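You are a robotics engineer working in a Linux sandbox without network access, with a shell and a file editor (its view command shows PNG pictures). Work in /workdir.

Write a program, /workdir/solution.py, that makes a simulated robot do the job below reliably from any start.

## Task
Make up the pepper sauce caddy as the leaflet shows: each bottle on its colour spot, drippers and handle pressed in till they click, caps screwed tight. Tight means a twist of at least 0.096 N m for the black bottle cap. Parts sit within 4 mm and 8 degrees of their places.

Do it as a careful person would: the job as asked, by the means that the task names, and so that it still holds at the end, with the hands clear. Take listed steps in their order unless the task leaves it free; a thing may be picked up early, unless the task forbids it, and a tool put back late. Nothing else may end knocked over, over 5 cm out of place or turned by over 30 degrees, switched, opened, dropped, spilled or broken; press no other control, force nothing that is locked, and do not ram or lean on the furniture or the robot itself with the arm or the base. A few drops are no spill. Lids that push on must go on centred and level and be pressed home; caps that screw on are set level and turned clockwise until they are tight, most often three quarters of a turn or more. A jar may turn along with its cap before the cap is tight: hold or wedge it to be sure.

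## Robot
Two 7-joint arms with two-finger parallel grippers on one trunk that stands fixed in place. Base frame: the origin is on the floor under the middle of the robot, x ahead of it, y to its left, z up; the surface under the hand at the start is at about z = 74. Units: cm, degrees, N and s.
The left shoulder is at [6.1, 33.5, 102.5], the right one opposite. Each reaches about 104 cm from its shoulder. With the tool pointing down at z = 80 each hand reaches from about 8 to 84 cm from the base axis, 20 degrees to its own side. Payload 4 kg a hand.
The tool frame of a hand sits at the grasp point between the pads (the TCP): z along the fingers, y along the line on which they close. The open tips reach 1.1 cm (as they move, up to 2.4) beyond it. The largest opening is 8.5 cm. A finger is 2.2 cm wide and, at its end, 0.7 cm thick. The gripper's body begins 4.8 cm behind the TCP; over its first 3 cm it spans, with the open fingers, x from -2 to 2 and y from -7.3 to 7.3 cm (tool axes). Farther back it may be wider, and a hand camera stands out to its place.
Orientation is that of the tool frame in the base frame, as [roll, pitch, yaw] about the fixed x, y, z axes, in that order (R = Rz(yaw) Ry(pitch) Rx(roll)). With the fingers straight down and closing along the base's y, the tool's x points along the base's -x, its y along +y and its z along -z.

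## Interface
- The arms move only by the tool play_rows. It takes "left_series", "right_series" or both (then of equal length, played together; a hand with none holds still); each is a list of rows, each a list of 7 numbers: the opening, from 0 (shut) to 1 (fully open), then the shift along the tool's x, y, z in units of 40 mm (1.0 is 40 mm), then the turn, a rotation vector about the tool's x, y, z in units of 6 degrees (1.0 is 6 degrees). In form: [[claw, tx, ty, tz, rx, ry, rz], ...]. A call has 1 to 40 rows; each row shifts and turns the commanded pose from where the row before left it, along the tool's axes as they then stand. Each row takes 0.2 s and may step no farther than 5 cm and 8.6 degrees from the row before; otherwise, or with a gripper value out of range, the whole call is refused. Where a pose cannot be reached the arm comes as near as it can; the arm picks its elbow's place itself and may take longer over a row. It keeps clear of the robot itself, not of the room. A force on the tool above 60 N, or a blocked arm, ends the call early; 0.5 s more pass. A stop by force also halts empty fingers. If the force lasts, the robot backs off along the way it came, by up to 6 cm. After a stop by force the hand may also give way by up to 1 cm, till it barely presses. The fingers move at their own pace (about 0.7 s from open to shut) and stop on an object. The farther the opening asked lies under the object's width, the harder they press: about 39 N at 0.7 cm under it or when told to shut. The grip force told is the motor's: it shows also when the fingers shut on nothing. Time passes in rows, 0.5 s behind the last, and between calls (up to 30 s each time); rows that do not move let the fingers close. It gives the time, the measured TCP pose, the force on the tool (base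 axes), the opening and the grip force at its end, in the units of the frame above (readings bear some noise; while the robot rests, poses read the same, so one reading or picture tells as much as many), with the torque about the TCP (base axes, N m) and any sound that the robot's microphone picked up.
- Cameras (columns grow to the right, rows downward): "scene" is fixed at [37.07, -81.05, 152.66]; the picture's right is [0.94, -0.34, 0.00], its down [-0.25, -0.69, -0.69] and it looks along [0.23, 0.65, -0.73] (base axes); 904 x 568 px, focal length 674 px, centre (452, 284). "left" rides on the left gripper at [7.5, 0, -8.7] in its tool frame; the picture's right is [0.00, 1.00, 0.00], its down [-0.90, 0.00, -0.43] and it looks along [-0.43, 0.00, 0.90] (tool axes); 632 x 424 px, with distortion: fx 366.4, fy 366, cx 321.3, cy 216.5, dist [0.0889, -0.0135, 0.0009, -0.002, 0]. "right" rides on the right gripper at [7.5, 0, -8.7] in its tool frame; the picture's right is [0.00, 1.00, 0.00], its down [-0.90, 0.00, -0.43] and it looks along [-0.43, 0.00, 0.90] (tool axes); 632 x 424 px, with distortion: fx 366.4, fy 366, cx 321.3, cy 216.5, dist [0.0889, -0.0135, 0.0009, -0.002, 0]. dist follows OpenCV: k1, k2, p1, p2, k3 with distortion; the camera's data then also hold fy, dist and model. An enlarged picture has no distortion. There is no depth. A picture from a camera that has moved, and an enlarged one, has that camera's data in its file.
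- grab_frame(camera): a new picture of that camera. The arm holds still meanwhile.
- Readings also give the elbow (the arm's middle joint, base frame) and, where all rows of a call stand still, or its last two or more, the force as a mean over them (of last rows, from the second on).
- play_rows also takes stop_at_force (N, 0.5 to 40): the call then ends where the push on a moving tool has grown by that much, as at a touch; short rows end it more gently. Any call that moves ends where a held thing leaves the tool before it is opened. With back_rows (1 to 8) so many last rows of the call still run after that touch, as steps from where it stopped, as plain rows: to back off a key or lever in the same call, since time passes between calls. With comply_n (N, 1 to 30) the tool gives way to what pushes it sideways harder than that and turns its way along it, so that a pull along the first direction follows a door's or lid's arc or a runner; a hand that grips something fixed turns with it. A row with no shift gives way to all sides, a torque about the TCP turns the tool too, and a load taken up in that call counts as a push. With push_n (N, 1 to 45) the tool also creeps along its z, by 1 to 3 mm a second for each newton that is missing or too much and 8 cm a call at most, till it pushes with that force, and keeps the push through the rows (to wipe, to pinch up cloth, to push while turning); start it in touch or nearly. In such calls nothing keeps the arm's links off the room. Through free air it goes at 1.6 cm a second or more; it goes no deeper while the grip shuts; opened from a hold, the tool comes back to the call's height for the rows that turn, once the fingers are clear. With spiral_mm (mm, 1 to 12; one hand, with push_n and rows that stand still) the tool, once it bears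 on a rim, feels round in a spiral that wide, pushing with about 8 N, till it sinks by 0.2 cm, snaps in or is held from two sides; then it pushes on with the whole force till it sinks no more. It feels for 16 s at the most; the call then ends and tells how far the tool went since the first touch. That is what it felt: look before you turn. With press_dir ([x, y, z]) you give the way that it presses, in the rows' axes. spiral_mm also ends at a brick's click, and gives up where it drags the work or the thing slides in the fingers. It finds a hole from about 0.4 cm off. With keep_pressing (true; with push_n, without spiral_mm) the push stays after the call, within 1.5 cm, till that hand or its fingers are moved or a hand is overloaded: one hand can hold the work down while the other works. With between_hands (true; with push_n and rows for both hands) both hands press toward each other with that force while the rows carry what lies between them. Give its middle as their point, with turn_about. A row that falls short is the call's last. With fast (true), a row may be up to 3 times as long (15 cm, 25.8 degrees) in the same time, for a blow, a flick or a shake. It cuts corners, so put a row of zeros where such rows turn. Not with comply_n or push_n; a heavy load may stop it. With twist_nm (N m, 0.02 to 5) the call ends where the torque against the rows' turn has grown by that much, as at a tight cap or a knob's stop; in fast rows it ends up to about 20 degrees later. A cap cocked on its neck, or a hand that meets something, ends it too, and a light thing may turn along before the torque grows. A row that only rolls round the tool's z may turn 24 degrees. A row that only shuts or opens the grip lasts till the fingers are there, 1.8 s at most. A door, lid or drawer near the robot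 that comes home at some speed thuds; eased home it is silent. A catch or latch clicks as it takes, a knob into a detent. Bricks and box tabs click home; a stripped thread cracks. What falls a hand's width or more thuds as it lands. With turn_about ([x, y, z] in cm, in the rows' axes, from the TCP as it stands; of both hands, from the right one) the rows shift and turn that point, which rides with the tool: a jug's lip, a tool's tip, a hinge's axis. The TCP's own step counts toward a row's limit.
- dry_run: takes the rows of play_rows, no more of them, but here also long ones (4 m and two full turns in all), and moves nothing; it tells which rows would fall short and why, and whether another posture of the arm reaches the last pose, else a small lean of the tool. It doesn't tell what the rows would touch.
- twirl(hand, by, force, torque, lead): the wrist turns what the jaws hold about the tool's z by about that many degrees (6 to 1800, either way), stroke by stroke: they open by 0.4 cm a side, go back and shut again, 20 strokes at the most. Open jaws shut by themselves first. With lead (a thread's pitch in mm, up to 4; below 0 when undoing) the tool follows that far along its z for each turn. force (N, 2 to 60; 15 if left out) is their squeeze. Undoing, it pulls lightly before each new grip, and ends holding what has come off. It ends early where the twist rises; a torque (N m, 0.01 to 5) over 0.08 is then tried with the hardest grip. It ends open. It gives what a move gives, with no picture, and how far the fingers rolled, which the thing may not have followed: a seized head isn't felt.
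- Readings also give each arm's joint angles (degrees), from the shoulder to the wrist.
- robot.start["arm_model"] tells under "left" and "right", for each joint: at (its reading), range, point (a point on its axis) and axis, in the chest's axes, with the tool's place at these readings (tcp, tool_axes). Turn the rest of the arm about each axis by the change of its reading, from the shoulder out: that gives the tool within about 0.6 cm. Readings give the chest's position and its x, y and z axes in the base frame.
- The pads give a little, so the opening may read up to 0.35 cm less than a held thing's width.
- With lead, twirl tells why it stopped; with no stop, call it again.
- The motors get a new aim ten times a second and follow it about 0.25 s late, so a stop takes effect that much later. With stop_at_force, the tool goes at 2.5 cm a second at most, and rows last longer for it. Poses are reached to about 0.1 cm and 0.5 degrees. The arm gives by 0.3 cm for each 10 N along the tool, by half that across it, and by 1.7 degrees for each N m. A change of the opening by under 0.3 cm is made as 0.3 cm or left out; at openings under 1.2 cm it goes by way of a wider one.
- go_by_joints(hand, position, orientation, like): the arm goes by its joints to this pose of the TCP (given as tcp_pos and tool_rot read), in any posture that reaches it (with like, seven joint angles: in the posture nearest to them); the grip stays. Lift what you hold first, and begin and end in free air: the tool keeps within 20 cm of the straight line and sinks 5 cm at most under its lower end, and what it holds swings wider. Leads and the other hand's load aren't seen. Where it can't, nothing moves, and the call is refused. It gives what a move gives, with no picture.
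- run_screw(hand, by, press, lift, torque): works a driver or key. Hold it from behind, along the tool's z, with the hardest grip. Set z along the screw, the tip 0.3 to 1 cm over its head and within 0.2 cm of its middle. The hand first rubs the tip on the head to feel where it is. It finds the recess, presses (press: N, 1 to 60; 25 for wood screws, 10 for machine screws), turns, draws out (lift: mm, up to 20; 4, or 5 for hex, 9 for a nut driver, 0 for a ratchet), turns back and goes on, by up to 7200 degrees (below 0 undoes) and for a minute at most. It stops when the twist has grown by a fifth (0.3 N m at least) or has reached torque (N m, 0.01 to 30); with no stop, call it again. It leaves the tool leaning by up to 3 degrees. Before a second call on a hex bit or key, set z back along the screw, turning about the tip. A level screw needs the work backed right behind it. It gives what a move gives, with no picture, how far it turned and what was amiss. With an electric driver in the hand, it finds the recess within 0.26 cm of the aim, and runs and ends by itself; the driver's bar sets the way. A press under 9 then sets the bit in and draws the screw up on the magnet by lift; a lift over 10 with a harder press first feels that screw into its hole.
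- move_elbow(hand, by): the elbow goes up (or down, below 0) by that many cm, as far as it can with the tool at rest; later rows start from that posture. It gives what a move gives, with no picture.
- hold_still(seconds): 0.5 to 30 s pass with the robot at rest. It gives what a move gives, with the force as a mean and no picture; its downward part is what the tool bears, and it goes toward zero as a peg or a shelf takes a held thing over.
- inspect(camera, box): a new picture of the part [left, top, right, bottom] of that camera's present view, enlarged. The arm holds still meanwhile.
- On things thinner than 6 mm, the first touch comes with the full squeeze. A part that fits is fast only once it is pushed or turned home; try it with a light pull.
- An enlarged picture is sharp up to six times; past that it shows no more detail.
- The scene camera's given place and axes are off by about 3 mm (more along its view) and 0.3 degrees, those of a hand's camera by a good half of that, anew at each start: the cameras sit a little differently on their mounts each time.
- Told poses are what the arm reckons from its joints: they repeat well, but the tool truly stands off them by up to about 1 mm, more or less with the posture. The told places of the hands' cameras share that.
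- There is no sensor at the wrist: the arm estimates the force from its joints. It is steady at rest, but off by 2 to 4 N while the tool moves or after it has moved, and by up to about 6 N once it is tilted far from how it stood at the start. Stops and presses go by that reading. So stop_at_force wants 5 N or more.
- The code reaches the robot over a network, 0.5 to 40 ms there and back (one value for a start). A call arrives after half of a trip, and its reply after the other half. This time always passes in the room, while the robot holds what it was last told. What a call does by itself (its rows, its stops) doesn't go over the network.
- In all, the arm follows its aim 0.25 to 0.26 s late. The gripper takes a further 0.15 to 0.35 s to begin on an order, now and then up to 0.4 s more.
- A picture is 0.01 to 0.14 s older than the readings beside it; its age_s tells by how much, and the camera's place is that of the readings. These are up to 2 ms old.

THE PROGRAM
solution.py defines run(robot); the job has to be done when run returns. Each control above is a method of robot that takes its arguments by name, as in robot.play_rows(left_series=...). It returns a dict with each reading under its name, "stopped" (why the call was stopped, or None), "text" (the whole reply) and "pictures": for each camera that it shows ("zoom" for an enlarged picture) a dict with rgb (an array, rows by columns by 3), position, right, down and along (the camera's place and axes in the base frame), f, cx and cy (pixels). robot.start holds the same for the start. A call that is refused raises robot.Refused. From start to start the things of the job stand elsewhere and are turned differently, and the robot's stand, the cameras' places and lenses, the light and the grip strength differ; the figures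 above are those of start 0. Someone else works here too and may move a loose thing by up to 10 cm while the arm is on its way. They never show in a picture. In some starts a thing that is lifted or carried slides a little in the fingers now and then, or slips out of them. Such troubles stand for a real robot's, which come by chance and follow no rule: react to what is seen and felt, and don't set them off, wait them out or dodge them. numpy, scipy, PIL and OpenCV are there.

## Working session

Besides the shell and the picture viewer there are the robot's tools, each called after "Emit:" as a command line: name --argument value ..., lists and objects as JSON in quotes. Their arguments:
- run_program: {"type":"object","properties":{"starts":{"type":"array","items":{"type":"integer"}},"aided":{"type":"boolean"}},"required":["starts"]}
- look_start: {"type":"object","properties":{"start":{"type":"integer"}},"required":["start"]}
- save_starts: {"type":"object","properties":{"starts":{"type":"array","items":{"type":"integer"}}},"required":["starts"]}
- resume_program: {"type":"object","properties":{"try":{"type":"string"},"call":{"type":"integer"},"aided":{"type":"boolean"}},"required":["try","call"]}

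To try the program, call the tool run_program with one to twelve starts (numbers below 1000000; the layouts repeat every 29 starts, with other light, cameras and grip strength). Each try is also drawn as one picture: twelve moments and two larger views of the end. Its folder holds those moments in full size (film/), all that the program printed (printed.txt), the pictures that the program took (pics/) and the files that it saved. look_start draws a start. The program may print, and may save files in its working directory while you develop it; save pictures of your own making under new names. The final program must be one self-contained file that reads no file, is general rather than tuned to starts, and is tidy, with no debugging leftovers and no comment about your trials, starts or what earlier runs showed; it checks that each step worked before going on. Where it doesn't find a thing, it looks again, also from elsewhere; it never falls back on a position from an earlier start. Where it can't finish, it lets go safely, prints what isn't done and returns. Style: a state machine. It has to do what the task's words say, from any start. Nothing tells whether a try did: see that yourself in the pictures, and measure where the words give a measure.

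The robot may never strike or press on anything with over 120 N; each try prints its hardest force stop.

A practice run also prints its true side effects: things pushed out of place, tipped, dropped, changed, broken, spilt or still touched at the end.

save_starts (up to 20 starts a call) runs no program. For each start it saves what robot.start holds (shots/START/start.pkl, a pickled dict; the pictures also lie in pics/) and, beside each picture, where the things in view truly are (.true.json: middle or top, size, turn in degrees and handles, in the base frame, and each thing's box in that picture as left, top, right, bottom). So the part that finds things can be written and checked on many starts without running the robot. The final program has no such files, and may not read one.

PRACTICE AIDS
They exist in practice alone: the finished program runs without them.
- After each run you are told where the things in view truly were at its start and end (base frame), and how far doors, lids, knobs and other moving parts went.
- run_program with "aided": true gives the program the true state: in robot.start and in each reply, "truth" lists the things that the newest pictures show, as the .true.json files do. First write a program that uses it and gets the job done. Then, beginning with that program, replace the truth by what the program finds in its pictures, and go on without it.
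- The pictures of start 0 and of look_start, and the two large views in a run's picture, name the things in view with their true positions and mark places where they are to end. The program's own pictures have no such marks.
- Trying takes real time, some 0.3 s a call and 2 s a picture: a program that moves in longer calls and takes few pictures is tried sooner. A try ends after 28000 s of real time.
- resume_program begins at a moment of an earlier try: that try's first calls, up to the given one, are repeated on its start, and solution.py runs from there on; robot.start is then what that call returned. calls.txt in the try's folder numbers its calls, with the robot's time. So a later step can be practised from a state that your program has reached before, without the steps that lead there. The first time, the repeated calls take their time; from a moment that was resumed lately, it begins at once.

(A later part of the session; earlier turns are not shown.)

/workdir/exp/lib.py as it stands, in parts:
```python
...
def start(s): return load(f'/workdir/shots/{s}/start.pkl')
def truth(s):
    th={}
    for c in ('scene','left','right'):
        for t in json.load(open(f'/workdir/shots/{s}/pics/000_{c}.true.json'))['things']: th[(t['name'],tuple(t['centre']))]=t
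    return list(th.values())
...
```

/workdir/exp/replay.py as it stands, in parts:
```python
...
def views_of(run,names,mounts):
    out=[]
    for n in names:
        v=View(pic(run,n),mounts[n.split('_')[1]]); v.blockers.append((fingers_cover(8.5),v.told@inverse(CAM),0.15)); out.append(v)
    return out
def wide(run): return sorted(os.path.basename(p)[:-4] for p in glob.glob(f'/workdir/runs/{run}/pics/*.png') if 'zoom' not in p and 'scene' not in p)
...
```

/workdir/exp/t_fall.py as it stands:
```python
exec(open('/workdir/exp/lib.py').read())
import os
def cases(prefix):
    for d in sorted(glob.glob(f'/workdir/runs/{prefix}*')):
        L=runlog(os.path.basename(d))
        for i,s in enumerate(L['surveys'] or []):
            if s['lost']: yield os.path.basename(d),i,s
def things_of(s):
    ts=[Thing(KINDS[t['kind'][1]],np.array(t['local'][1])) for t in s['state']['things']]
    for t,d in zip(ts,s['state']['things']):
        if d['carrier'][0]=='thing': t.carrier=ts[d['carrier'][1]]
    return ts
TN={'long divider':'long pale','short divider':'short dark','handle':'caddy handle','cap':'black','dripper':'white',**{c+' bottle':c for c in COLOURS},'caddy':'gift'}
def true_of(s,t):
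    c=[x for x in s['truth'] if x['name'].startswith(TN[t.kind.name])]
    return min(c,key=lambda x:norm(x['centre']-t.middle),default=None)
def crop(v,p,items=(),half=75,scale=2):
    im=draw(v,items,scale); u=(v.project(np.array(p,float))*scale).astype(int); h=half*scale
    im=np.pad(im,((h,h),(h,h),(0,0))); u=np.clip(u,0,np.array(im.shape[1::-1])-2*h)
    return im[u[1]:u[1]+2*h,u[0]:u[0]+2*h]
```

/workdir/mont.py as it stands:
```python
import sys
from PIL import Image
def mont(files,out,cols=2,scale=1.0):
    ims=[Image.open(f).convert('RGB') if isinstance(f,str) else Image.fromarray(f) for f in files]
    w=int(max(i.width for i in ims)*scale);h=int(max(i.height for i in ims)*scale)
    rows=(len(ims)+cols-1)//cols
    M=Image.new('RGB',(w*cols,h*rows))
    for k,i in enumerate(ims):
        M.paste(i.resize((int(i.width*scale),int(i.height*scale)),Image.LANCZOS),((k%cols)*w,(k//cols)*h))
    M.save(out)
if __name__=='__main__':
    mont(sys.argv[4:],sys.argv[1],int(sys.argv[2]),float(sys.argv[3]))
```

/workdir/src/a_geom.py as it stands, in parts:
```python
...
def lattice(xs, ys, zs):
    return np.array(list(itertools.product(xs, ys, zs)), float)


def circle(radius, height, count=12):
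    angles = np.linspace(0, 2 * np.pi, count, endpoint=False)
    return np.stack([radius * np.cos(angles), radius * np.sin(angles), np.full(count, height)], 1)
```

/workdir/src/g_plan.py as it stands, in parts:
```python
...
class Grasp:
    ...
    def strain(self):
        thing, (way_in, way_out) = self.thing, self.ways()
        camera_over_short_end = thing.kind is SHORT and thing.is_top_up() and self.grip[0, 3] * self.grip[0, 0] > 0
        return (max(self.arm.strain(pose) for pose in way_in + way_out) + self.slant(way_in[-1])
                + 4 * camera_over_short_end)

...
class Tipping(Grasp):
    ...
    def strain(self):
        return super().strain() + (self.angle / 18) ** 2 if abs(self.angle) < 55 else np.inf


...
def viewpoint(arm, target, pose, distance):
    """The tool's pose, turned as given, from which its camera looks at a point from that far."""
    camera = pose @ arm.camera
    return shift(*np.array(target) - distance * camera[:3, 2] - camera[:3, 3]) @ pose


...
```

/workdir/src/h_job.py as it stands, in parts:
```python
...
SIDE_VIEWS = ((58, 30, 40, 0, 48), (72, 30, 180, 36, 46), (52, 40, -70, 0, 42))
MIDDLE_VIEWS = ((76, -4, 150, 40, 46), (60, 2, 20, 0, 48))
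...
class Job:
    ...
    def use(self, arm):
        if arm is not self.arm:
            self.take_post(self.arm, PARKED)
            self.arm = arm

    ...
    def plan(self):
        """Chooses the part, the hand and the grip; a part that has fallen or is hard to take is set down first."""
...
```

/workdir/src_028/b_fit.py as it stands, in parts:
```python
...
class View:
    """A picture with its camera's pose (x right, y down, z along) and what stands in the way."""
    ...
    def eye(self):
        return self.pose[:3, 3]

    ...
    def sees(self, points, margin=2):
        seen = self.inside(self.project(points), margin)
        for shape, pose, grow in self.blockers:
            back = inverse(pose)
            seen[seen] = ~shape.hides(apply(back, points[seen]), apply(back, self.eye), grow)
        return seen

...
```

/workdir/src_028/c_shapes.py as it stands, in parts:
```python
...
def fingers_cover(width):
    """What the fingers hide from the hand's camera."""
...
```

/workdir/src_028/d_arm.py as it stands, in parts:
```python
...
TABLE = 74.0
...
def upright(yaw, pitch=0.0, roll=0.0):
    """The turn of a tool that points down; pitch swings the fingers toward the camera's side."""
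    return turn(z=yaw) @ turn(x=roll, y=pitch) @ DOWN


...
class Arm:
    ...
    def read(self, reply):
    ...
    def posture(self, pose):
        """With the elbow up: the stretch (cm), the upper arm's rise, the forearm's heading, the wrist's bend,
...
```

View /workdir/tmp/cov.png

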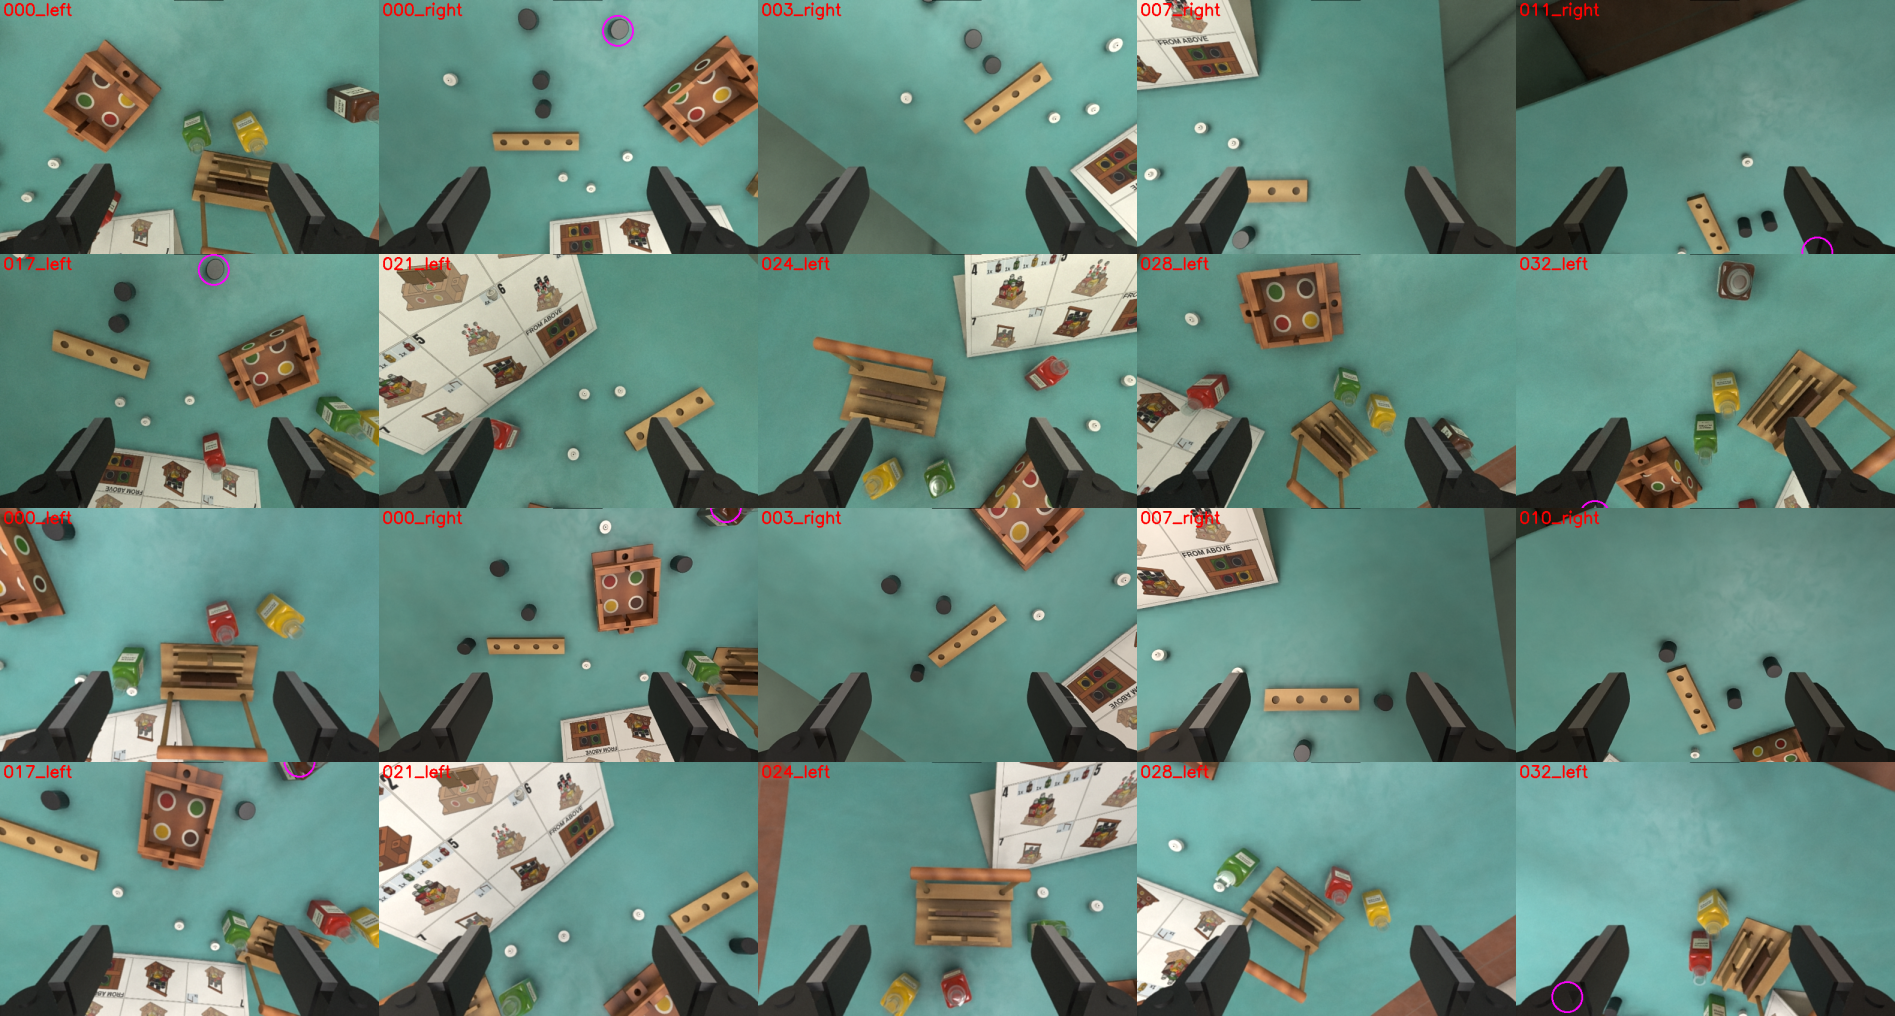

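```bash
cd /workdir; cat exp/fake.py | head -70; cat src/d_arm.py | sed -n 1,250p
```

```text
"kinematic dry run of the planner on true layouts (no pictures, no physics)"
exec(open('/workdir/exp/lib.py').read())
import time
NAME={'gift caddy':CADDY,'short dark divider':RACK,'dripper rack':STRIP,'white dripper':DRIPPER,'black bottle cap':CAP,**{c+' sauce bottle':BOTTLES[c] for c in COLOURS}}
LEAF={0:(86,-21,16),1:(89,-17,-5),2:(88,-2,17),3:(83,-7,-12),4:(87,-6,6),5:(87,-14,-3),6:(86,-15,13),7:(79,-16,-6),9:(93,-8,-1),11:(83,-2,-15),12:(84,-4,-11),13:(90,6,3)}
class R: 
    class Refused(Exception): pass
ROWS=[0]
def follow(a,path,**o):
    ROWS[0]+=len(path)+2.5
    for p,q in zip([a.aim]+path,path):
        d=inverse(p)@q; assert norm(d[:3,3])<5 and norm(rotation_vector(d))<8.6,(norm(d[:3,3]),norm(rotation_vector(d)))
    tw=[a.posture(p) for p in path]
    if max(t[0] for t in tw)>a.reach+.6 or max(t[3] for t in tw)>113 or (max(abs(t[4]) for t in tw[2:]+[tw[-1]])>150 and ROWS[0]>130): print('   ! path',np.abs(tw).max(0))
    a.aim=a.pose=path[-1]; a.joints=[0,20,0,80,0,80,-a.roll_sense*a.posture(a.pose)[4]]
    a.clicks+=("push_n" in o); a.twist+=.1; a.stopped=None; a.width=a.opening if not a.held else a.held_width; return "twist_nm" not in o
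Arm.can_follow=lambda a,p:True; Arm.follow=follow; Arm.unwind=lambda a,p:None; Arm.calibrate=lambda a:None; Arm.twist=0; Arm.look=lambda a,p=None:None; Arm.call=lambda *a,**k:None
def so(a,w): a.opening=w; a.width=max(w,J.grasp.width)
Arm.set_opening=so
Job.sight=lambda j,t,s,p=None,likely=():(1,t.pose); Job.sight_load=lambda j,w=0:(1,j.arm.held.local)
class Survey:
    def __init__(s,v): pass
    def explain(s,t): pass
    def find(s,k):
        if k is LEAFLET: x,y,a=LEAF.get(S,(88,-10,0)); return shift(x,y,74)@turn(z=a)
        for t in TR:
            if NAME.get(t['name']) is k: TR.remove(t); p=tpose(t); p[2,3]=74; return p
        if k is STRIP: return shift(65,-37,74)@turn(z=90)
    def spots(s,c): return {k:np.array([a*2.7,b*2.7,.8]) for k,(a,b) in dict(green=(-1,1),brown=(1,1),red=(-1,-1),yellow=(1,-1)).items()}
op=Job.plan
def plan(j):
    t=time.time(); r=op(j)
    if j.steps:
        g=j.grasp; OUT.append(f"{j.step.kind.name[:3]}:{g.arm.side[0]}{lean(g.grip):.0f}/{g.strain():.1f}/{g.crowding(j.obstacles()):.1f}"+(f"({time.time()-t:.0f}s)" if time.time()-t>3 else '')+(f"->{j.seat[:2,3]}" if j.step.kind is CADDY else ''))
    return r
Job.plan=plan
for S in map(int,sys.argv[1:]):
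    r=R(); r.start=start(S); TR=survey_views(S)[1] if S in SURV else truth(S); OUT=[]; ROWS[0]=0
    J=Job(r); t0=time.time(); J.run(); print(S,' '.join(OUT),f'rows {ROWS[0]*.2:.0f}s cpu {time.time()-t0:.0f}')


# ----------------------------------------------------------------------------
# One arm with its gripper and camera
# ----------------------------------------------------------------------------

TABLE = 74.0
FULL_OPENING = 8.5
GIVE = 0.055            # cm by which the arm is sent deeper than it stands, for each N of a push
DOWN = turn(y=180)


class Trouble(Exception):
    """A step did not work."""


class Blocked(Trouble):
    """A way is barred; nothing has moved."""


def upright(yaw, pitch=0.0, roll=0.0):
    """The turn of a tool that points down; pitch swings the fingers toward the camera's side."""
    return turn(z=yaw) @ turn(x=roll, y=pitch) @ DOWN


def split(pose):
    """A tool's turn as its lean (a level rotation vector) and its yaw."""
    axis = np.cross(Z, -pose[:3, 2])
    tilt = unit(axis) * np.degrees(np.arctan2(norm(axis), -pose[2, 2]))
    return tilt, heading(turn(*-tilt) @ pose @ DOWN)


def line(start, end, step=4.0, spin=None):
    """The poses after start on the straight way to end, in steps of at most step cm."""
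    (tilt_a, yaw_a), (tilt_b, yaw_b) = split(start), split(end)
    yaw = wrap(yaw_b - yaw_a)
    if spin is not None:
        yaw = spin + wrap(yaw - spin)
    way, tilt = end[:3, 3] - start[:3, 3], tilt_b - tilt_a
    angle = np.hypot(yaw, norm(tilt)) * (1 + max(norm(tilt_a), norm(tilt_b)) / 300)
    count = int(np.ceil(max(norm(way) / step, angle / min(7.8, 4 * step), 1)))
    return [shift(*start[:3, 3] + share * way) @ turn(*tilt_a + share * tilt) @ upright(yaw_a + share * yaw)
            for share in np.arange(1, count + 1) / count]


def through(poses, step):
    return [pose for a, b in zip(poses, poses[1:]) for pose in line(a, b, step)]


class Arm:
    def __init__(self, robot, side):
        self.robot, self.side = robot, side
        model = robot.start["arm_model"][side]
        chest = frame(robot.start["chest position"], np.array(robot.start["chest axes"]).T)
        joints = apply(chest, model["point"] + [model["tcp"]])
        self.shoulder = joints[1]
        self.upper, self.fore, self.hand = norm(np.diff(joints[[1, 3, 5, 7]], axis=0))
        self.reach = self.upper + self.fore - 1.3
        self.roll_sense = np.sign(np.dot(model["axis"][6], model["tool_axes"][2]))
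        self.outward = np.sign(self.shoulder[1])
        self.clicks = 0
        self.read(robot.start)
        self.aim, self.opening = self.pose, min(self.width, FULL_OPENING)
        self.lens = View(robot.start["pictures"][side])
        self.camera, self.mount = inverse(self.pose) @ self.lens.told, np.eye(4)
        self.held, self.held_width = None, 0.0

    def read(self, reply):
        self.pose = frame(reply[self.side + "_tcp_pos"],
                          Rotation.from_euler("xyz", reply[self.side + "_tool_rot"], degrees=True).as_matrix())
        self.width = reply[self.side + "_gripper_width"]
        self.twist = reply[self.side + "_ft_torque"][2]
        self.joints = reply[self.side + "_joint angles"]
        self.stopped = reply["stopped"]
        self.clicks += reply["text"].count("snap")

    def call(self, control, **arguments):
        try:
            reply = getattr(self.robot, control)(**arguments)
        except self.robot.Refused as refusal:
            raise Trouble(f"{control} was refused: {refusal}") from refusal
        if self.side + "_tcp_pos" in reply:
            self.read(reply)
        return reply

    # Reach

    def wrist(self, pose):
        return pose[..., :3, 3] - self.hand * pose[..., :3, 2]

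    def posture(self, pose):
        """With the elbow up: the stretch (cm), the upper arm's rise, the forearm's heading, the wrist's bend,
        its twist (zero with the camera away from the elbow) and the forearm's roll (zero with the hand bent down)."""
        way = self.wrist(pose) - self.shoulder
        stretch, ahead, side = norm(way), unit(way), unit(np.cross(Z, way))
        along = np.minimum(self.upper, (self.upper ** 2 - self.fore ** 2 + stretch ** 2) / (2 * stretch))[..., None]
        upper = along * ahead + np.sqrt(self.upper ** 2 - along ** 2) * np.cross(ahead, side)
        fore, (x, y, z) = unit(way - upper), np.moveaxis(pose[..., :3, :3], -1, 0)
        return stretch, *np.degrees([np.arctan2(upper[..., 2], dot(upper, np.cross(side, Z))),
                                     np.arctan2(way[..., 1], way[..., 0]), np.arccos(dot(fore, z)),
                                     np.arctan2(dot(fore, y), dot(fore, x)),
                                     np.arctan2(dot(z, side), dot(z, np.cross(side, fore)))])

    def strain(self, pose):
        """How awkward a pose is, or each of several: zero if easy, infinite if out of reach."""
        stretch, rise, _, bend, twist, roll = self.posture(pose)
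        across = -np.minimum(self.outward * pose[..., 1, 3], self.outward * self.wrist(pose)[..., 1])
        beyond = np.array([(stretch - self.reach + 4) / 3, (37 - stretch) / 3, (rise - 72) / 10, (bend - 98) / 10,
                           (abs(twist) - 100) / 35, (abs(roll) - 70) / 25, (across - 24) / 7])
        cost = (np.maximum(beyond, 0) ** 2).sum(0) + (np.maximum(40 - bend, 0) / 12) ** 2
        return np.where(beyond.max(0) < 1.3, cost, np.inf)[()]

    def within_reach(self, pose):
        """The pose, drawn toward the shoulder as far as the arm needs."""
        for _ in range(40):
            stretch, _, _, bend, _, _ = self.posture(pose)
            if stretch < self.reach + 0.2 and bend < 111:
                break
            pose = shift(*0.5 * unit((self.shoulder - self.wrist(pose))[:2])) @ pose
        return pose

    def spin_to(self, pose):
        """About how far the tool has to yaw to get there without passing the wrist's stop."""
        bearing = self.posture(self.pose)[2]
        _, _, new_bearing, _, new_twist, _ = self.posture(pose)
        return new_twist + self.roll_sense * self.joints[6] + wrap(new_bearing - bearing)

    # Moves

    def miss(self):
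        """How far the tool stands from where it was sent (cm, degrees)."""
        off = inverse(self.aim) @ self.pose
        return float(norm(off[:3, 3])), float(norm(rotation_vector(off)))

    def rows(self, path):
        steps = [inverse(a) @ b for a, b in zip([self.aim] + path, path)]
        return [[float(v) for v in (self.opening / FULL_OPENING, *s[:3, 3] / 4, *rotation_vector(s) / 6)]
                for s in steps]

    def can_follow(self, path):
        """Whether the robot finds nearly all of a path in reach and clear of its other arm."""
        rows = self.rows(path[::-(len(path) // 40 + 1)][::-1])
        short = re.search(r"fall short: row ([\d, ]+)", self.call("dry_run", **{self.side + "_series": rows})["text"])
        return not short or short[1].count(",") < 2

    def follow(self, path, **options):
        """Plays the poses as rows. Tells whether the call ran to its end."""
        rows = self.rows(path)
        self.aim = path[-1]
        for first in range(0, len(rows), 40):
            self.call("play_rows", **{self.side + "_series": rows[first:first + 40]}, **options)
            if self.stopped or "push_n" in options:
                self.aim = self.pose
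            if self.has_lost_load():
                raise Trouble(f"the {self.held.kind.name} slipped out of the fingers")
            if self.stopped:
                return False
        return True

    def go(self, path, **options):
        """Follows a path through free air to its end."""
        for _ in range(3):
            if not self.follow(path, **options):
                raise Trouble(f"the {self.side} arm was stopped: {self.stopped}")
            distance, angle = self.miss()
            if distance < 0.25 and angle < 1.2:
                return
            self.aim, path = self.pose, line(self.pose, path[-1], 1.0)
            if distance > 3 or angle > 10:
                break
        if distance > 0.6 or angle > 3:
            raise Trouble(f"the {self.side} arm fell short by {distance:.1f} cm and {angle:.0f} degrees")

    def move(self, pose, step=3.0, **options):
        self.go(line(self.aim, pose, step), **options)

    def withdraw(self, pose):
        """Goes toward a pose as far as the arm can."""
        self.follow(line(self.aim, self.within_reach(pose), 1.2))
        self.aim = self.pose

    def unwind(self, pose):
        """Goes to a pose by the joints, into the posture with the upper arm ahead and the elbow up."""
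        angles = Rotation.from_matrix(pose[:3, :3]).as_euler("xyz", degrees=True)
        self.call("go_by_joints", hand=self.side, position=pose[:3, 3].tolist(), orientation=angles.tolist(),
                  like=[0, 25, 0, 80, 0, 80, float(-self.roll_sense * self.posture(pose)[4])])
        self.aim = self.pose

    def settle(self, pose, points, tolerance=0.035):
        """Corrects the aim until points that ride with the tool are level with their places at this pose."""
        self.move(pose, 1.0)
        for _ in range(5):
            now = apply(self.pose, points)
            if norm((apply(pose, points) - now)[:, :2]).max() < tolerance:
                return
            centre = shift(*now.mean(0))
            error = numbers_of(inverse(centre) @ pose @ inverse(self.pose) @ centre)
            self.follow([centre @ nudge(0.8 * error) @ inverse(centre) @ self.aim])

    def set_opening(self, width):
        self.opening = float(np.clip(width, 0, FULL_OPENING))
        self.follow([self.aim])

    def bear_down(self, force, path):
        """Presses straight down along a path and keeps the push."""
        self.follow(path, push_n=float(force), press_dir=(-Z @ self.pose[:3, :3]).tolist(), keep_pressing=True)

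    def ease_off(self, force):
        self.follow(line(self.aim, shift(z=GIVE * force) @ self.aim, 1.0))
        self.aim = self.pose

    def push_down(self, force):
        self.bear_down(force, [self.aim] * 7)
        self.ease_off(force)

    def has_lost_load(self):
        return self.held is not None and self.width < self.held_width - 0.45

    # Pictures

    def covered(self, view):
        """Marks what this hand and its load hide in a view."""
        view.blockers.append((fingers_cover(self.width), self.pose, 0.15))
        if self.held:
            view.blockers.append((self.held.kind.shape, self.held.pose, 0.1))
        return view

    def look(self, points=None):
        """A picture from the hand; given points, it is enlarged round them."""
        if points is None:
            picture = self.call("grab_frame", camera=self.side)["pictures"][self.side]
        else:
            self.lens.pose, size = self.pose @ self.camera @ self.mount, self.lens.size
            pixels = np.clip(self.lens.project(points), 0, size)
            half = np.clip(((np.ptp(pixels, axis=0) + 16) / size).max(), 1 / 6, 1) * size / 2
            middle = np.clip((pixels.min(0) + pixels.max(0)) / 2, half, size - half)
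            box = [int(v) for v in (*middle - half, *middle + half)]
            picture = self.call("inspect", camera=self.side, box=box)["pictures"]["zoom"]
        return self.covered(View(picture, self.mount))

    def calibrate(self):
        """Finds how the camera truly sits on its mount from the fingers in its first picture."""
        view = View(self.robot.start["pictures"][self.side])
        fits = [fit_edges([view], fingers_shape(self.width), lambda n: view.told @ inverse(self.camera @ nudge(n)),
                          [0.17, 0.17, 0.25, 0.17, 0.17, 0.17], 0.02, [*guess, 0, 0, 0])
                for guess in [0 * Z, *mirrored(0.2, 0.2, 0.35)]]
        numbers, support, _ = max(fits, key=lambda fit: fit[1])
        if support > 0.5:
            self.mount = nudge(numbers)
        return self.covered(View(self.robot.start["pictures"][self.side], self.mount))
```

```bash
cd /workdir; cat > exp/t_cov3.py <<'EOF'
exec(open('/workdir/exp/replay.py').read())
import sys,pickle
import matplotlib; matplotlib.use('Agg'); import matplotlib.pyplot as plt
EOF
python3 exp/t_cov3.py 2>&1 | tail -1; cat exp/lib.py | head -50; head -c 1500 runs/029_start22/calls.txt; ls runs/029_start22
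```

```text
ModuleNotFoundError: No module named 'matplotlib'
import glob,json,pickle,sys
for _f in sorted(glob.glob('/workdir/src/[a-z]_*.py')): exec(compile(open(_f).read(),_f,'exec'))
exec(open('/workdir/exp/dims.py').read())
from PIL import Image
sys.path.insert(0,'/workdir')
from mont import mont
np.set_printoptions(precision=2,suppress=True,linewidth=170)
def start(s): return load(f'/workdir/shots/{s}/start.pkl')
def truth(s):
    th={}
    for c in ('scene','left','right'):
        for t in json.load(open(f'/workdir/shots/{s}/pics/000_{c}.true.json'))['things']: th[(t['name'],tuple(t['centre']))]=t
    return list(th.values())
def survey_views(s):
    d=load(glob.glob(f'/workdir/runs/*_start{s}/survey.pkl')[0]); out=[]
    for p,m,T,w in d['views']:
        v=View(p,m); v.blockers.append((fingers_cover(w),T,0.15)); out.append(v)
    return out,list(d['truth'].values())
def tpose(t): return shift(t['centre'][0],t['centre'][1],t['foot_top_z'][0])@turn(z=t['yaw'])
SURV=[0,1,2,3,4,5,6,7,9,11,12,13]
KINDS={k.name:k for k in [CADDY,RACK,STRIP,LEAFLET,LONG,SHORT,HANDLE,DRIPPER,CAP,*BOTTLES.values()]}
NAME={'gift caddy':CADDY,'short dark divider':RACK,'dripper rack':STRIP,'white dripper':DRIPPER,'black bottle cap':CAP,**{c+' sauce bottle':BOTTLES[c] for c in COLOURS}}
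def unpack(d,arm):
    p=dict(d['picture']); p['rgb']=cv2.imdecode(np.frombuffer(p['rgb'],np.uint8),1); v=View(p,d['mount'])
    v.blockers=[(fingers_cover(arm[1]) if n=='fingers' else KINDS[n].shape,T,g) for n,T,g in d['blockers']]; return v
def runlog(r): return load(f'/workdir/runs/{r}/log.pkl')
def show_fits(r,idx,out='/workdir/tmp/a.png',cols=3,scale=.85):
    L=runlog(r); ims=[]
    for i in idx:
        f=L['fits'][i]; v=unpack(f['view'],f['arm']); ims.append(draw(v,[(KINDS[f['kind']].shape,f['after'])]))
    mont(ims,out,cols,scale)
1 0.6 s dry_run
2 3.4 s play_rows
3 3.4 s grab_frame
4 3.4 s dry_run
5 8.9 s play_rows
6 8.9 s grab_frame
7 9.0 s dry_run
8 13.9 s play_rows
9 13.9 s grab_frame
10 14.0 s dry_run
11 16.1 s play_rows
12 16.1 s dry_run
13 19.0 s play_rows
14 19.1 s grab_frame
15 19.1 s dry_run
16 24.4 s play_rows
17 24.4 s grab_frame
18 24.5 s dry_run
19 27.4 s play_rows
20 27.4 s grab_frame
21 27.5 s dry_run
22 33.0 s play_rows
23 33.0 s grab_frame
24 33.0 s dry_run
25 41.1 s play_rows
26 41.1 s grab_frame
27 52.5 s dry_run
28 54.6 s play_rows
29 54.7 s dry_run
30 63.2 s play_rows
31 64.3 s play_rows
32 64.3 s grab_frame
33 64.4 s dry_run
34 69.9 s play_rows
35 69.9 s grab_frame
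36 69.9 s dry_run
37 74.8 s play_rows
38 74.9 s grab_frame
39 74.9 s dry_run
40 77.4 s play_rows
41 77.5 s dry_run
42 86.1 s play_rows
43 87.8 s play_rows
44 87.8 s grab_frame
45 87.9 s dry_run
46 93.2 s play_rows
47 93.2 s grab_frame
48 93.3 s dry_run
49 96.2 s play_rows
50 96.2 s grab_frame
51 96.2 s dry_run
52 101.8 s play_rows
53 101.8 s grab_frame
54 101.8 s dry_run
55 109.9 s play_rows
56 109.9 s grab_frame
57 122.1 s dry_run
58 126.6 s play_rows
59 126.6 s inspect
60 127.4 s play_rows
61 128.1 s play_rows
62 131.0 s play_rows
63 132.4 s play_rows
64 134.1 s play_rows
65 134.2 s dry_run
66 138.7 s play_rows
67 138.7 s inspect
68 138.9 s inspect
69 139.9 s play_rows
70 140.6 s play_rows
71 141.3 s play_rows
72 142.1 s play_rows
73 142.8 s play_rows
74 143.5 s play_rows
75 146.2 s play_rows
76 146.2 s inspect
77 15calls.txt
film
film.png
pics
printed.txt
solution.py
```

```bash
cd /workdir; cat > exp/t_cov3.py <<'EOF'
exec(open('/workdir/exp/replay.py').read())
class R: pass
r=R(); r.start=start(0)
arms={s:Arm(r,s) for s in ('right','left')}
run='029_start22'
m={s:np.eye(4) for s in arms}
first=views_of(run,wide(run)[:2],m)
def view_at(arm,post):
    x,y,yaw,pitch,d=post
    pose=viewpoint(arm,(x,arm.outward*y,TABLE),upright(arm.outward*yaw,pitch),d)
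    v=View(r.start['pictures'][arm.side]); v.pose=pose@arm.camera; v.told=v.pose
    v.blockers=[(fingers_cover(8.5),pose,0.15)]
    return v,pose
def cover(plan,verbose=True):
    vs=list(first)
    for side,posts in plan.items():
        for p in posts:
            v,pose=view_at(arms[side],p); vs.append(v)
            if verbose: print(side,p,pose[:3,3],'strain',round(float(arms[side].strain(pose)),1),np.array(arms[side].posture(pose)).round(0))
    xs,ys=np.arange(28,96,4),np.arange(60,-61,-4)
    print('    '+''.join(f'{y:4d}' for y in ys))
    for x in xs[::-1]:
        row=[]
        for y in ys:
            pts=np.array([x,y,TABLE])+np.vstack([circle(2,0,4),circle(2,7,4)])
            row.append(sum(v.sees(pts).all() for v in vs))
        print(f'{x:3d} '+''.join(f'{n:4d}' for n in row))
if __name__=='__main__':
    cover({'right':SIDE_VIEWS,'left':MIDDLE_VIEWS+SIDE_VIEWS})
    P=np.array([t['centre'][:2] for s in [*range(15),*range(87,102)] for t in truth(s)])
    print(P.min(0),P.max(0)); print(sorted({tuple(p) for p in P.round(0).tolist() if p[0]<44}))
EOF
python3 exp/t_cov3.py; grep -n "class View" -A45 src/b_fit.py | head -80
```

```text
right (58, 30, 40, 0, 48) [ 48.03 -21.61 108.54] strain 0.5 [ 57.  73.  16.  84. 124.  -0.]
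right (72, 30, 180, 36, 46) [ 62.6  -30.02 107.64] strain 0.5 [49. 77.  5. 34. -9. -5.]
right (52, 40, -70, 0, 42) [ 48.4  -49.81 103.13] strain 0.0 [ 56.  69. -21.  76. -89.   0.]
left (76, -4, 150, 40, 46) [ 65.76   1.91 106.97] strain 0.5 [ 55.  65. -27.  32.  -5.  -4.]
left (60, 2, 20, 0, 48) [ 47.78  -2.45 108.66] strain 0.3 [  66.   56.  -41.   94. -119.    0.]
left (58, 30, 40, 0, 48) [ 48.04  21.64 108.66] strain 0.5 [  57.   73.  -16.   84. -124.    0.]
left (72, 30, 180, 36, 46) [ 62.51  30.   107.72] strain 0.6 [49. 78. -5. 34.  9.  6.]
left (52, 40, -70, 0, 42) [ 48.44  49.8  103.24] strain 0.0 [55. 69. 21. 76. 89. -0.]
      60  56  52  48  44  40  36  32  28  24  20  16  12   8   4   0  -4  -8 -12 -16 -20 -24 -28 -32 -36 -40 -44 -48 -52 -56 -60
 92    1   1   1   1   1   1   1   1   1   1   2   2   2   2   2   3   2   2   2   2   2   1   1   2   1   1   1   1   1   1   1
 88    1   1   1   1   1   1   2   2   1   1   2   2   2   2   4   5   4   3   3   3   3   3   3   3   3   1   1   1   1   1   1
 84    1   1   1   1   1   2   2   2   1   2   2   3   4   4   3   5   4   3   4   3   3   3   3   4   3   2   1   1   1   1   1
 80    1   1   1   1   3   3   3   3   2   3   3   3   5   4   3   5   4   4   4   3   3   3   3   4   3   3   3   1   1   1   1
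 76    1   1   2   3   3   2   3   3   4   3   3   3   4   4   3   5   4   4   4   3   3   4   5   4   3   3   3   3   2   1   1
 72    1   2   3   3   2   2   3   3   4   4   3   3   4   4   4   3   5   4   4   3   4   5   6   3   3   2   2   3   3   3   0
 68    2   3   3   2   2   2   2   4   4   4   3   4   3   4   4   2   5   5   3   5   4   6   6   4   2   2   2   2   3   3   2
 64    1   3   3   3   2   2   3   4   4   4   4   4   4   3   4   4   6   4   3   3   5   6   6   4   3   2   2   3   3   3   1
 60    1   1   1   3   3   2   4   4   4   4   3   4   4   3   4   6   4   3   3   3   4   6   6   4   3   3   3   3   2   1   1
 56    1   1   1   2   3   4   5   5   5   5   4   4   4   4   4   5   4   3   3   3   5   6   5   4   4   4   3   2   2   1   1
 52    0   1   1   2   2   3   3   4   4   4   4   5   4   4   4   3   3   3   3   4   4   4   4   3   3   3   2   2   1   1   0
 48    0   1   1   1   2   3   3   3   4   4   4   4   4   3   3   2   2   2   3   4   4   4   3   3   3   3   2   2   1   1   0
 44    1   2   2   2   3   3   3   3   2   3   3   3   3   3   3   2   2   2   2   3   2   2   2   3   3   3   3   2   2   2   1
 40    0   1   2   2   2   2   2   1   1   2   2   1   2   2   2   2   2   1   1   1   2   2   2   2   3   3   3   2   2   1   0
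 36    0   0   1   2   2   2   2   1   1   1   1   1   1   2   1   1   1   1   1   1   1   2   2   2   3   3   3   2   2   0   0
 32    0   0   1   1   2   2   2   2   2   0   0   0   0   0   0   0   0   0   0   0   0   0   2   2   2   2   2   1   1   0   0
 28    0   0   0   1   1   1   2   1   1   0   0   0   0   0   0   0   0   0   0   0   0   0   1   1   2   1   1   1   0   0   0
[ 29.9 -52. ] [87.2 49.9]
[(30.0, -35.0), (31.0, 26.0), (37.0, -22.0), (38.0, -39.0), (38.0, -26.0), (39.0, -34.0), (39.0, 15.0), (39.0, 41.0), (40.0, -9.0), (40.0, 5.0), (41.0, -22.0), (41.0, -13.0), (42.0, -10.0), (42.0, 24.0), (42.0, 39.0), (43.0, -43.0), (43.0, 6.0), (43.0, 21.0), (43.0, 24.0)]
96:class View:
97-    """A picture with its camera's pose (x right, y down, z along) and what stands in the way."""
98-
99-    def __init__(self, picture, mount=np.eye(4)):
100-        axes = np.array([picture[k] for k in ("right", "down", "along")], float).T
101-        self.told = frame(picture["position"], Rotation.from_matrix(axes).as_matrix())
102-        self.pose = self.told @ mount
103-        self.rgb = picture["rgb"].astype(np.float32)
104-        self.focal = np.array([picture["f"], picture.get("fy", picture["f"])], float)
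105-        self.centre = np.array([picture["cx"], picture["cy"]], float) - 0.5
106-        self.distortion = picture.get("dist")
107-        self.size = np.array(self.rgb.shape[1::-1])
108-        self.blockers = []
109-
110-    @property
111-    def eye(self):
112-        return self.pose[:3, 3]
113-
114-    def seen_from(self, pose):
115-        """The same view with its poses given in another frame."""
116-        view, back = copy.copy(self), inverse(pose)
117-        view.pose = back @ self.pose
118-        view.blockers = [(shape, back @ at, grow) for shape, at, grow in self.blockers]
119-        return view
120-
121-    def project(self, points):
122-        local = (points - self.eye) @ self.pose[:3, :3]
123-        xy = np.clip(local[..., :2] / np.maximum(local[..., 2:], 1e-3), -1.6, 1.6)
124-        if self.distortion is not None:
125-            k1, k2, p1, p2, k3 = self.distortion
126-            x, y, r2 = xy[..., 0], xy[..., 1], np.minimum((xy ** 2).sum(-1), 2.0)
127-            gain = 1 + r2 * (k1 + r2 * (k2 + r2 * k3))
128-            xy = np.stack([x * gain + 2 * p1 * x * y + p2 * (r2 + 2 * x * x),
129-                           y * gain + p1 * (r2 + 2 * y * y) + 2 * p2 * x * y], -1)
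130-        return xy * self.focal + self.centre
131-
132-    def scale(self, point):
133-        """Pixels per cm at a point."""
134-        return self.focal[0] / max(1.0, (point - self.eye) @ self.pose[:3, 2])
135-
136-    def inside(self, pixels, margin=2):
137-        return ((pixels >= margin) & (pixels < self.size - 1 - margin)).all(-1)
138-
139-    def sees(self, points, margin=2):
140-        seen = self.inside(self.project(points), margin)
141-        for shape, pose, grow in self.blockers:
```

```bash
cd /workdir; cat > exp/t_cov4.py <<'EOF'
__name__='x'
exec(open('/workdir/exp/t_cov3.py').read())
for N in [(38,14,180,0,46),(40,12,160,5,46)]:
    cover({'right':SIDE_VIEWS+(N,),'left':MIDDLE_VIEWS+SIDE_VIEWS+(N,)})
EOF
python3 exp/t_cov4.py | grep -v -E '^ (9|8|7|6)[0-9] '
```

```text
right (58, 30, 40, 0, 48) [ 48.03 -21.61 108.54] strain 0.5 [ 57.  73.  16.  84. 124.  -0.]
right (72, 30, 180, 36, 46) [ 62.6  -30.02 107.64] strain 0.5 [49. 77.  5. 34. -9. -5.]
right (52, 40, -70, 0, 42) [ 48.4  -49.81 103.13] strain 0.0 [ 56.  69. -21.  76. -89.   0.]
right (38, 14, 180, 0, 46) [ 50.17 -14.02 106.74] strain 0.0 [ 60.  66.  24.  84. -24.   0.]
left (76, -4, 150, 40, 46) [ 65.76   1.91 106.97] strain 0.5 [ 55.  65. -27.  32.  -5.  -4.]
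left (60, 2, 20, 0, 48) [ 47.78  -2.45 108.66] strain 0.3 [  66.   56.  -41.   94. -119.    0.]
left (58, 30, 40, 0, 48) [ 48.04  21.64 108.66] strain 0.5 [  57.   73.  -16.   84. -124.    0.]
left (72, 30, 180, 36, 46) [ 62.51  30.   107.72] strain 0.6 [49. 78. -5. 34.  9.  6.]
left (52, 40, -70, 0, 42) [ 48.44  49.8  103.24] strain 0.0 [55. 69. 21. 76. 89. -0.]
left (38, 14, 180, 0, 46) [ 50.14  14.   106.85] strain 0.0 [ 60.  66. -24.  84.  24.  -0.]
      60  56  52  48  44  40  36  32  28  24  20  16  12   8   4   0  -4  -8 -12 -16 -20 -24 -28 -32 -36 -40 -44 -48 -52 -56 -60
 56    1   1   1   2   3   4   6   6   6   6   5   5   5   6   6   7   6   5   4   4   6   7   6   5   5   4   3   2   2   1   1
 52    0   1   1   2   2   3   4   5   5   5   5   6   5   6   6   5   5   5   4   5   5   5   5   4   4   3   2   2   1   1   0
 48    0   1   1   1   2   4   4   4   5   5   5   5   6   5   5   4   4   4   5   5   5   5   4   4   4   4   2   2   1   1   0
 44    1   2   2   2   3   4   4   4   3   4   4   4   5   5   5   4   4   4   4   4   3   3   3   4   4   4   3   2   2   2   1
 40    0   1   2   2   2   3   3   2   2   3   3   2   4   4   4   4   4   3   3   2   3   3   3   3   4   4   3   2   2   1   0
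 36    0   0   1   2   3   3   3   1   2   2   2   3   3   4   2   2   2   3   3   3   2   3   3   2   4   4   4   2   2   0   0
 32    0   0   1   1   3   3   2   2   2   1   1   2   2   1   1   0   1   1   2   2   1   1   2   2   2   3   3   1   1   0   0
 28    0   0   0   1   1   1   2   1   1   1   1   1   1   1   1   0   1   1   1   1   1   1   1   1   2   1   1   1   0   0   0
right (58, 30, 40, 0, 48) [ 48.03 -21.61 108.54] strain 0.5 [ 57.  73.  16.  84. 124.  -0.]
right (72, 30, 180, 36, 46) [ 62.6  -30.02 107.64] strain 0.5 [49. 77.  5. 34. -9. -5.]
right (52, 40, -70, 0, 42) [ 48.4  -49.81 103.13] strain 0.0 [ 56.  69. -21.  76. -89.   0.]
right (40, 12, 160, 5, 46) [ 48.72  -8.85 107.68] strain 0.0 [ 59.  68.  30.  79. -10.  -1.]
left (76, -4, 150, 40, 46) [ 65.76   1.91 106.97] strain 0.5 [ 55.  65. -27.  32.  -5.  -4.]
left (60, 2, 20, 0, 48) [ 47.78  -2.45 108.66] strain 0.3 [  66.   56.  -41.   94. -119.    0.]
left (58, 30, 40, 0, 48) [ 48.04  21.64 108.66] strain 0.5 [  57.   73.  -16.   84. -124.    0.]
left (72, 30, 180, 36, 46) [ 62.51  30.   107.72] strain 0.6 [49. 78. -5. 34.  9.  6.]
left (52, 40, -70, 0, 42) [ 48.44  49.8  103.24] strain 0.0 [55. 69. 21. 76. 89. -0.]
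left (40, 12, 160, 5, 46) [ 48.67   8.84 107.79] strain 0.0 [ 59.  69. -31.  79.  11.   1.]
      60  56  52  48  44  40  36  32  28  24  20  16  12   8   4   0  -4  -8 -12 -16 -20 -24 -28 -32 -36 -40 -44 -48 -52 -56 -60
 56    1   1   1   2   3   4   6   6   6   6   5   5   5   5   5   7   5   4   4   4   6   7   6   5   5   4   3   2   2   1   1
 52    0   1   1   2   2   3   4   5   5   5   5   6   6   6   6   5   5   5   5   5   5   5   5   4   4   3   2   2   1   1   0
 48    0   1   1   1   2   4   4   4   5   5   5   6   6   5   5   4   4   4   5   6   5   5   4   4   4   4   2   2   1   1   0
 44    1   2   2   2   4   4   4   4   2   4   4   5   5   5   5   4   4   4   4   5   3   3   2   3   4   4   4   2   2   2   1
 40    0   1   2   2   2   2   2   1   1   3   3   3   4   4   4   4   4   3   3   3   3   3   2   2   3   3   3   2   2   1   0
 36    0   0   1   2   2   2   2   1   1   2   2   3   3   4   3   3   3   3   3   3   2   3   2   2   3   3   3   2   2   0   0
 32    0   0   1   1   2   2   2   2   3   1   1   2   2   2   1   0   1   2   2   2   1   1   3   2   2   2   2   1   1   0   0
 28    0   0   0   1   1   1   2   2   2   1   1   2   2   2   1   0   1   2   2   1   1   1   2   2   2   1   1   1   0   0   0
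```

```bash
cd /workdir; cat > exp/t_cov4.py <<'EOF'
__name__='x'
exec(open('/workdir/exp/t_cov3.py').read())
xs,ys=np.arange(28,50,4),np.arange(52,-53,-4)
pts=(lattice(xs,ys,[TABLE])[:,None]+np.vstack([circle(2,0,4),circle(2,7,4)]))
def seen(v): return v.sees(pts.reshape(-1,3)).reshape(len(pts),-1).all(1)
base=sum(seen(v)*1 for v in first+[view_at(arms['right'],p)[0] for p in SIDE_VIEWS]+[view_at(arms['left'],p)[0] for p in MIDDLE_VIEWS+SIDE_VIEWS])
out=[]
for N in itertools.product((26,30,34,38),(6,12,18),range(-180,180,30),(-10,0,15),(48,)):
    vs=[view_at(a,N) for a in arms.values()]
    if max(a.strain(p) for a,(v,p) in zip(arms.values(),vs))>0.6 or vs[0][1][1,3]>-12 or vs[0][1][2,3]<104: continue
    n=base+sum(seen(v)*1 for v,p in vs)
    out.append((np.array([0,3,5,5.5,5.6])[np.minimum(n,4)].sum(),N))
out.sort(reverse=True); print(*out[:8],sep='\n')
N=out[0][1]
cover({'right':SIDE_VIEWS+(N,),'left':MIDDLE_VIEWS+SIDE_VIEWS+(N,)})
EOF
python3 exp/t_cov4.py | grep -v -E '^ (9|8|7|6)[0-9] '
```

```text
(np.float64(826.3), (38, 12, -120, -10, 48))
(np.float64(821.2), (38, 6, -120, -10, 48))
(np.float64(820.3000000000001), (34, 12, -120, -10, 48))
(np.float64(818.7), (38, 18, -120, -10, 48))
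(np.float64(817.7), (34, 18, -120, -10, 48))
(np.float64(815.7), (34, 6, -120, -10, 48))
(np.float64(809.9), (30, 12, -180, 0, 48))
(np.float64(807.9000000000001), (30, 18, -180, 0, 48))
right (58, 30, 40, 0, 48) [ 48.03 -21.61 108.54] strain 0.5 [ 57.  73.  16.  84. 124.  -0.]
right (72, 30, 180, 36, 46) [ 62.6  -30.02 107.64] strain 0.5 [49. 77.  5. 34. -9. -5.]
right (52, 40, -70, 0, 42) [ 48.4  -49.81 103.13] strain 0.0 [ 56.  69. -21.  76. -89.   0.]
right (38, 12, -120, -10, 48) [ 47.4  -28.32 105.76] strain 0.0 [ 56.  71.   1.  84. -59.   9.]
left (76, -4, 150, 40, 46) [ 65.76   1.91 106.97] strain 0.5 [ 55.  65. -27.  32.  -5.  -4.]
left (60, 2, 20, 0, 48) [ 47.78  -2.45 108.66] strain 0.3 [  66.   56.  -41.   94. -119.    0.]
left (58, 30, 40, 0, 48) [ 48.04  21.64 108.66] strain 0.5 [  57.   73.  -16.   84. -124.    0.]
left (72, 30, 180, 36, 46) [ 62.51  30.   107.72] strain 0.6 [49. 78. -5. 34.  9.  6.]
left (52, 40, -70, 0, 42) [ 48.44  49.8  103.24] strain 0.0 [55. 69. 21. 76. 89. -0.]
left (38, 12, -120, -10, 48) [ 47.41  28.3  105.88] strain 0.0 [56. 72. -1. 84. 59. -9.]
      60  56  52  48  44  40  36  32  28  24  20  16  12   8   4   0  -4  -8 -12 -16 -20 -24 -28 -32 -36 -40 -44 -48 -52 -56 -60
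 56    1   1   1   2   3   4   5   5   5   6   5   5   5   5   5   7   5   4   4   4   6   7   5   4   4   4   3   2   2   1   1
 52    0   1   1   2   2   3   3   4   5   5   5   6   5   5   5   3   3   4   4   5   5   5   5   3   3   3   2   2   1   1   0
 48    0   1   1   1   2   3   3   3   5   5   5   5   5   4   4   2   3   3   4   5   5   5   4   3   3   3   2   2   1   1   0
 44    1   2   2   2   3   3   3   4   3   4   4   4   4   4   5   4   4   3   3   4   3   3   3   4   3   3   3   2   2   2   1
 40    0   1   2   2   2   2   3   2   3   4   4   3   4   4   4   4   4   3   3   3   4   4   4   3   4   3   3   2   2   1   0
 36    0   0   1   2   2   2   3   2   3   3   3   3   3   4   3   3   3   3   3   3   3   4   4   3   4   3   3   2   2   0   0
 32    0   0   1   1   2   3   3   3   3   2   2   2   2   2   2   2   2   2   2   2   2   2   3   3   3   3   2   1   1   0   0
 28    0   0   0   1   1   2   3   2   2   2   2   2   2   2   2   2   2   2   2   2   2   2   2   2   3   2   1   1   0   0   0
```

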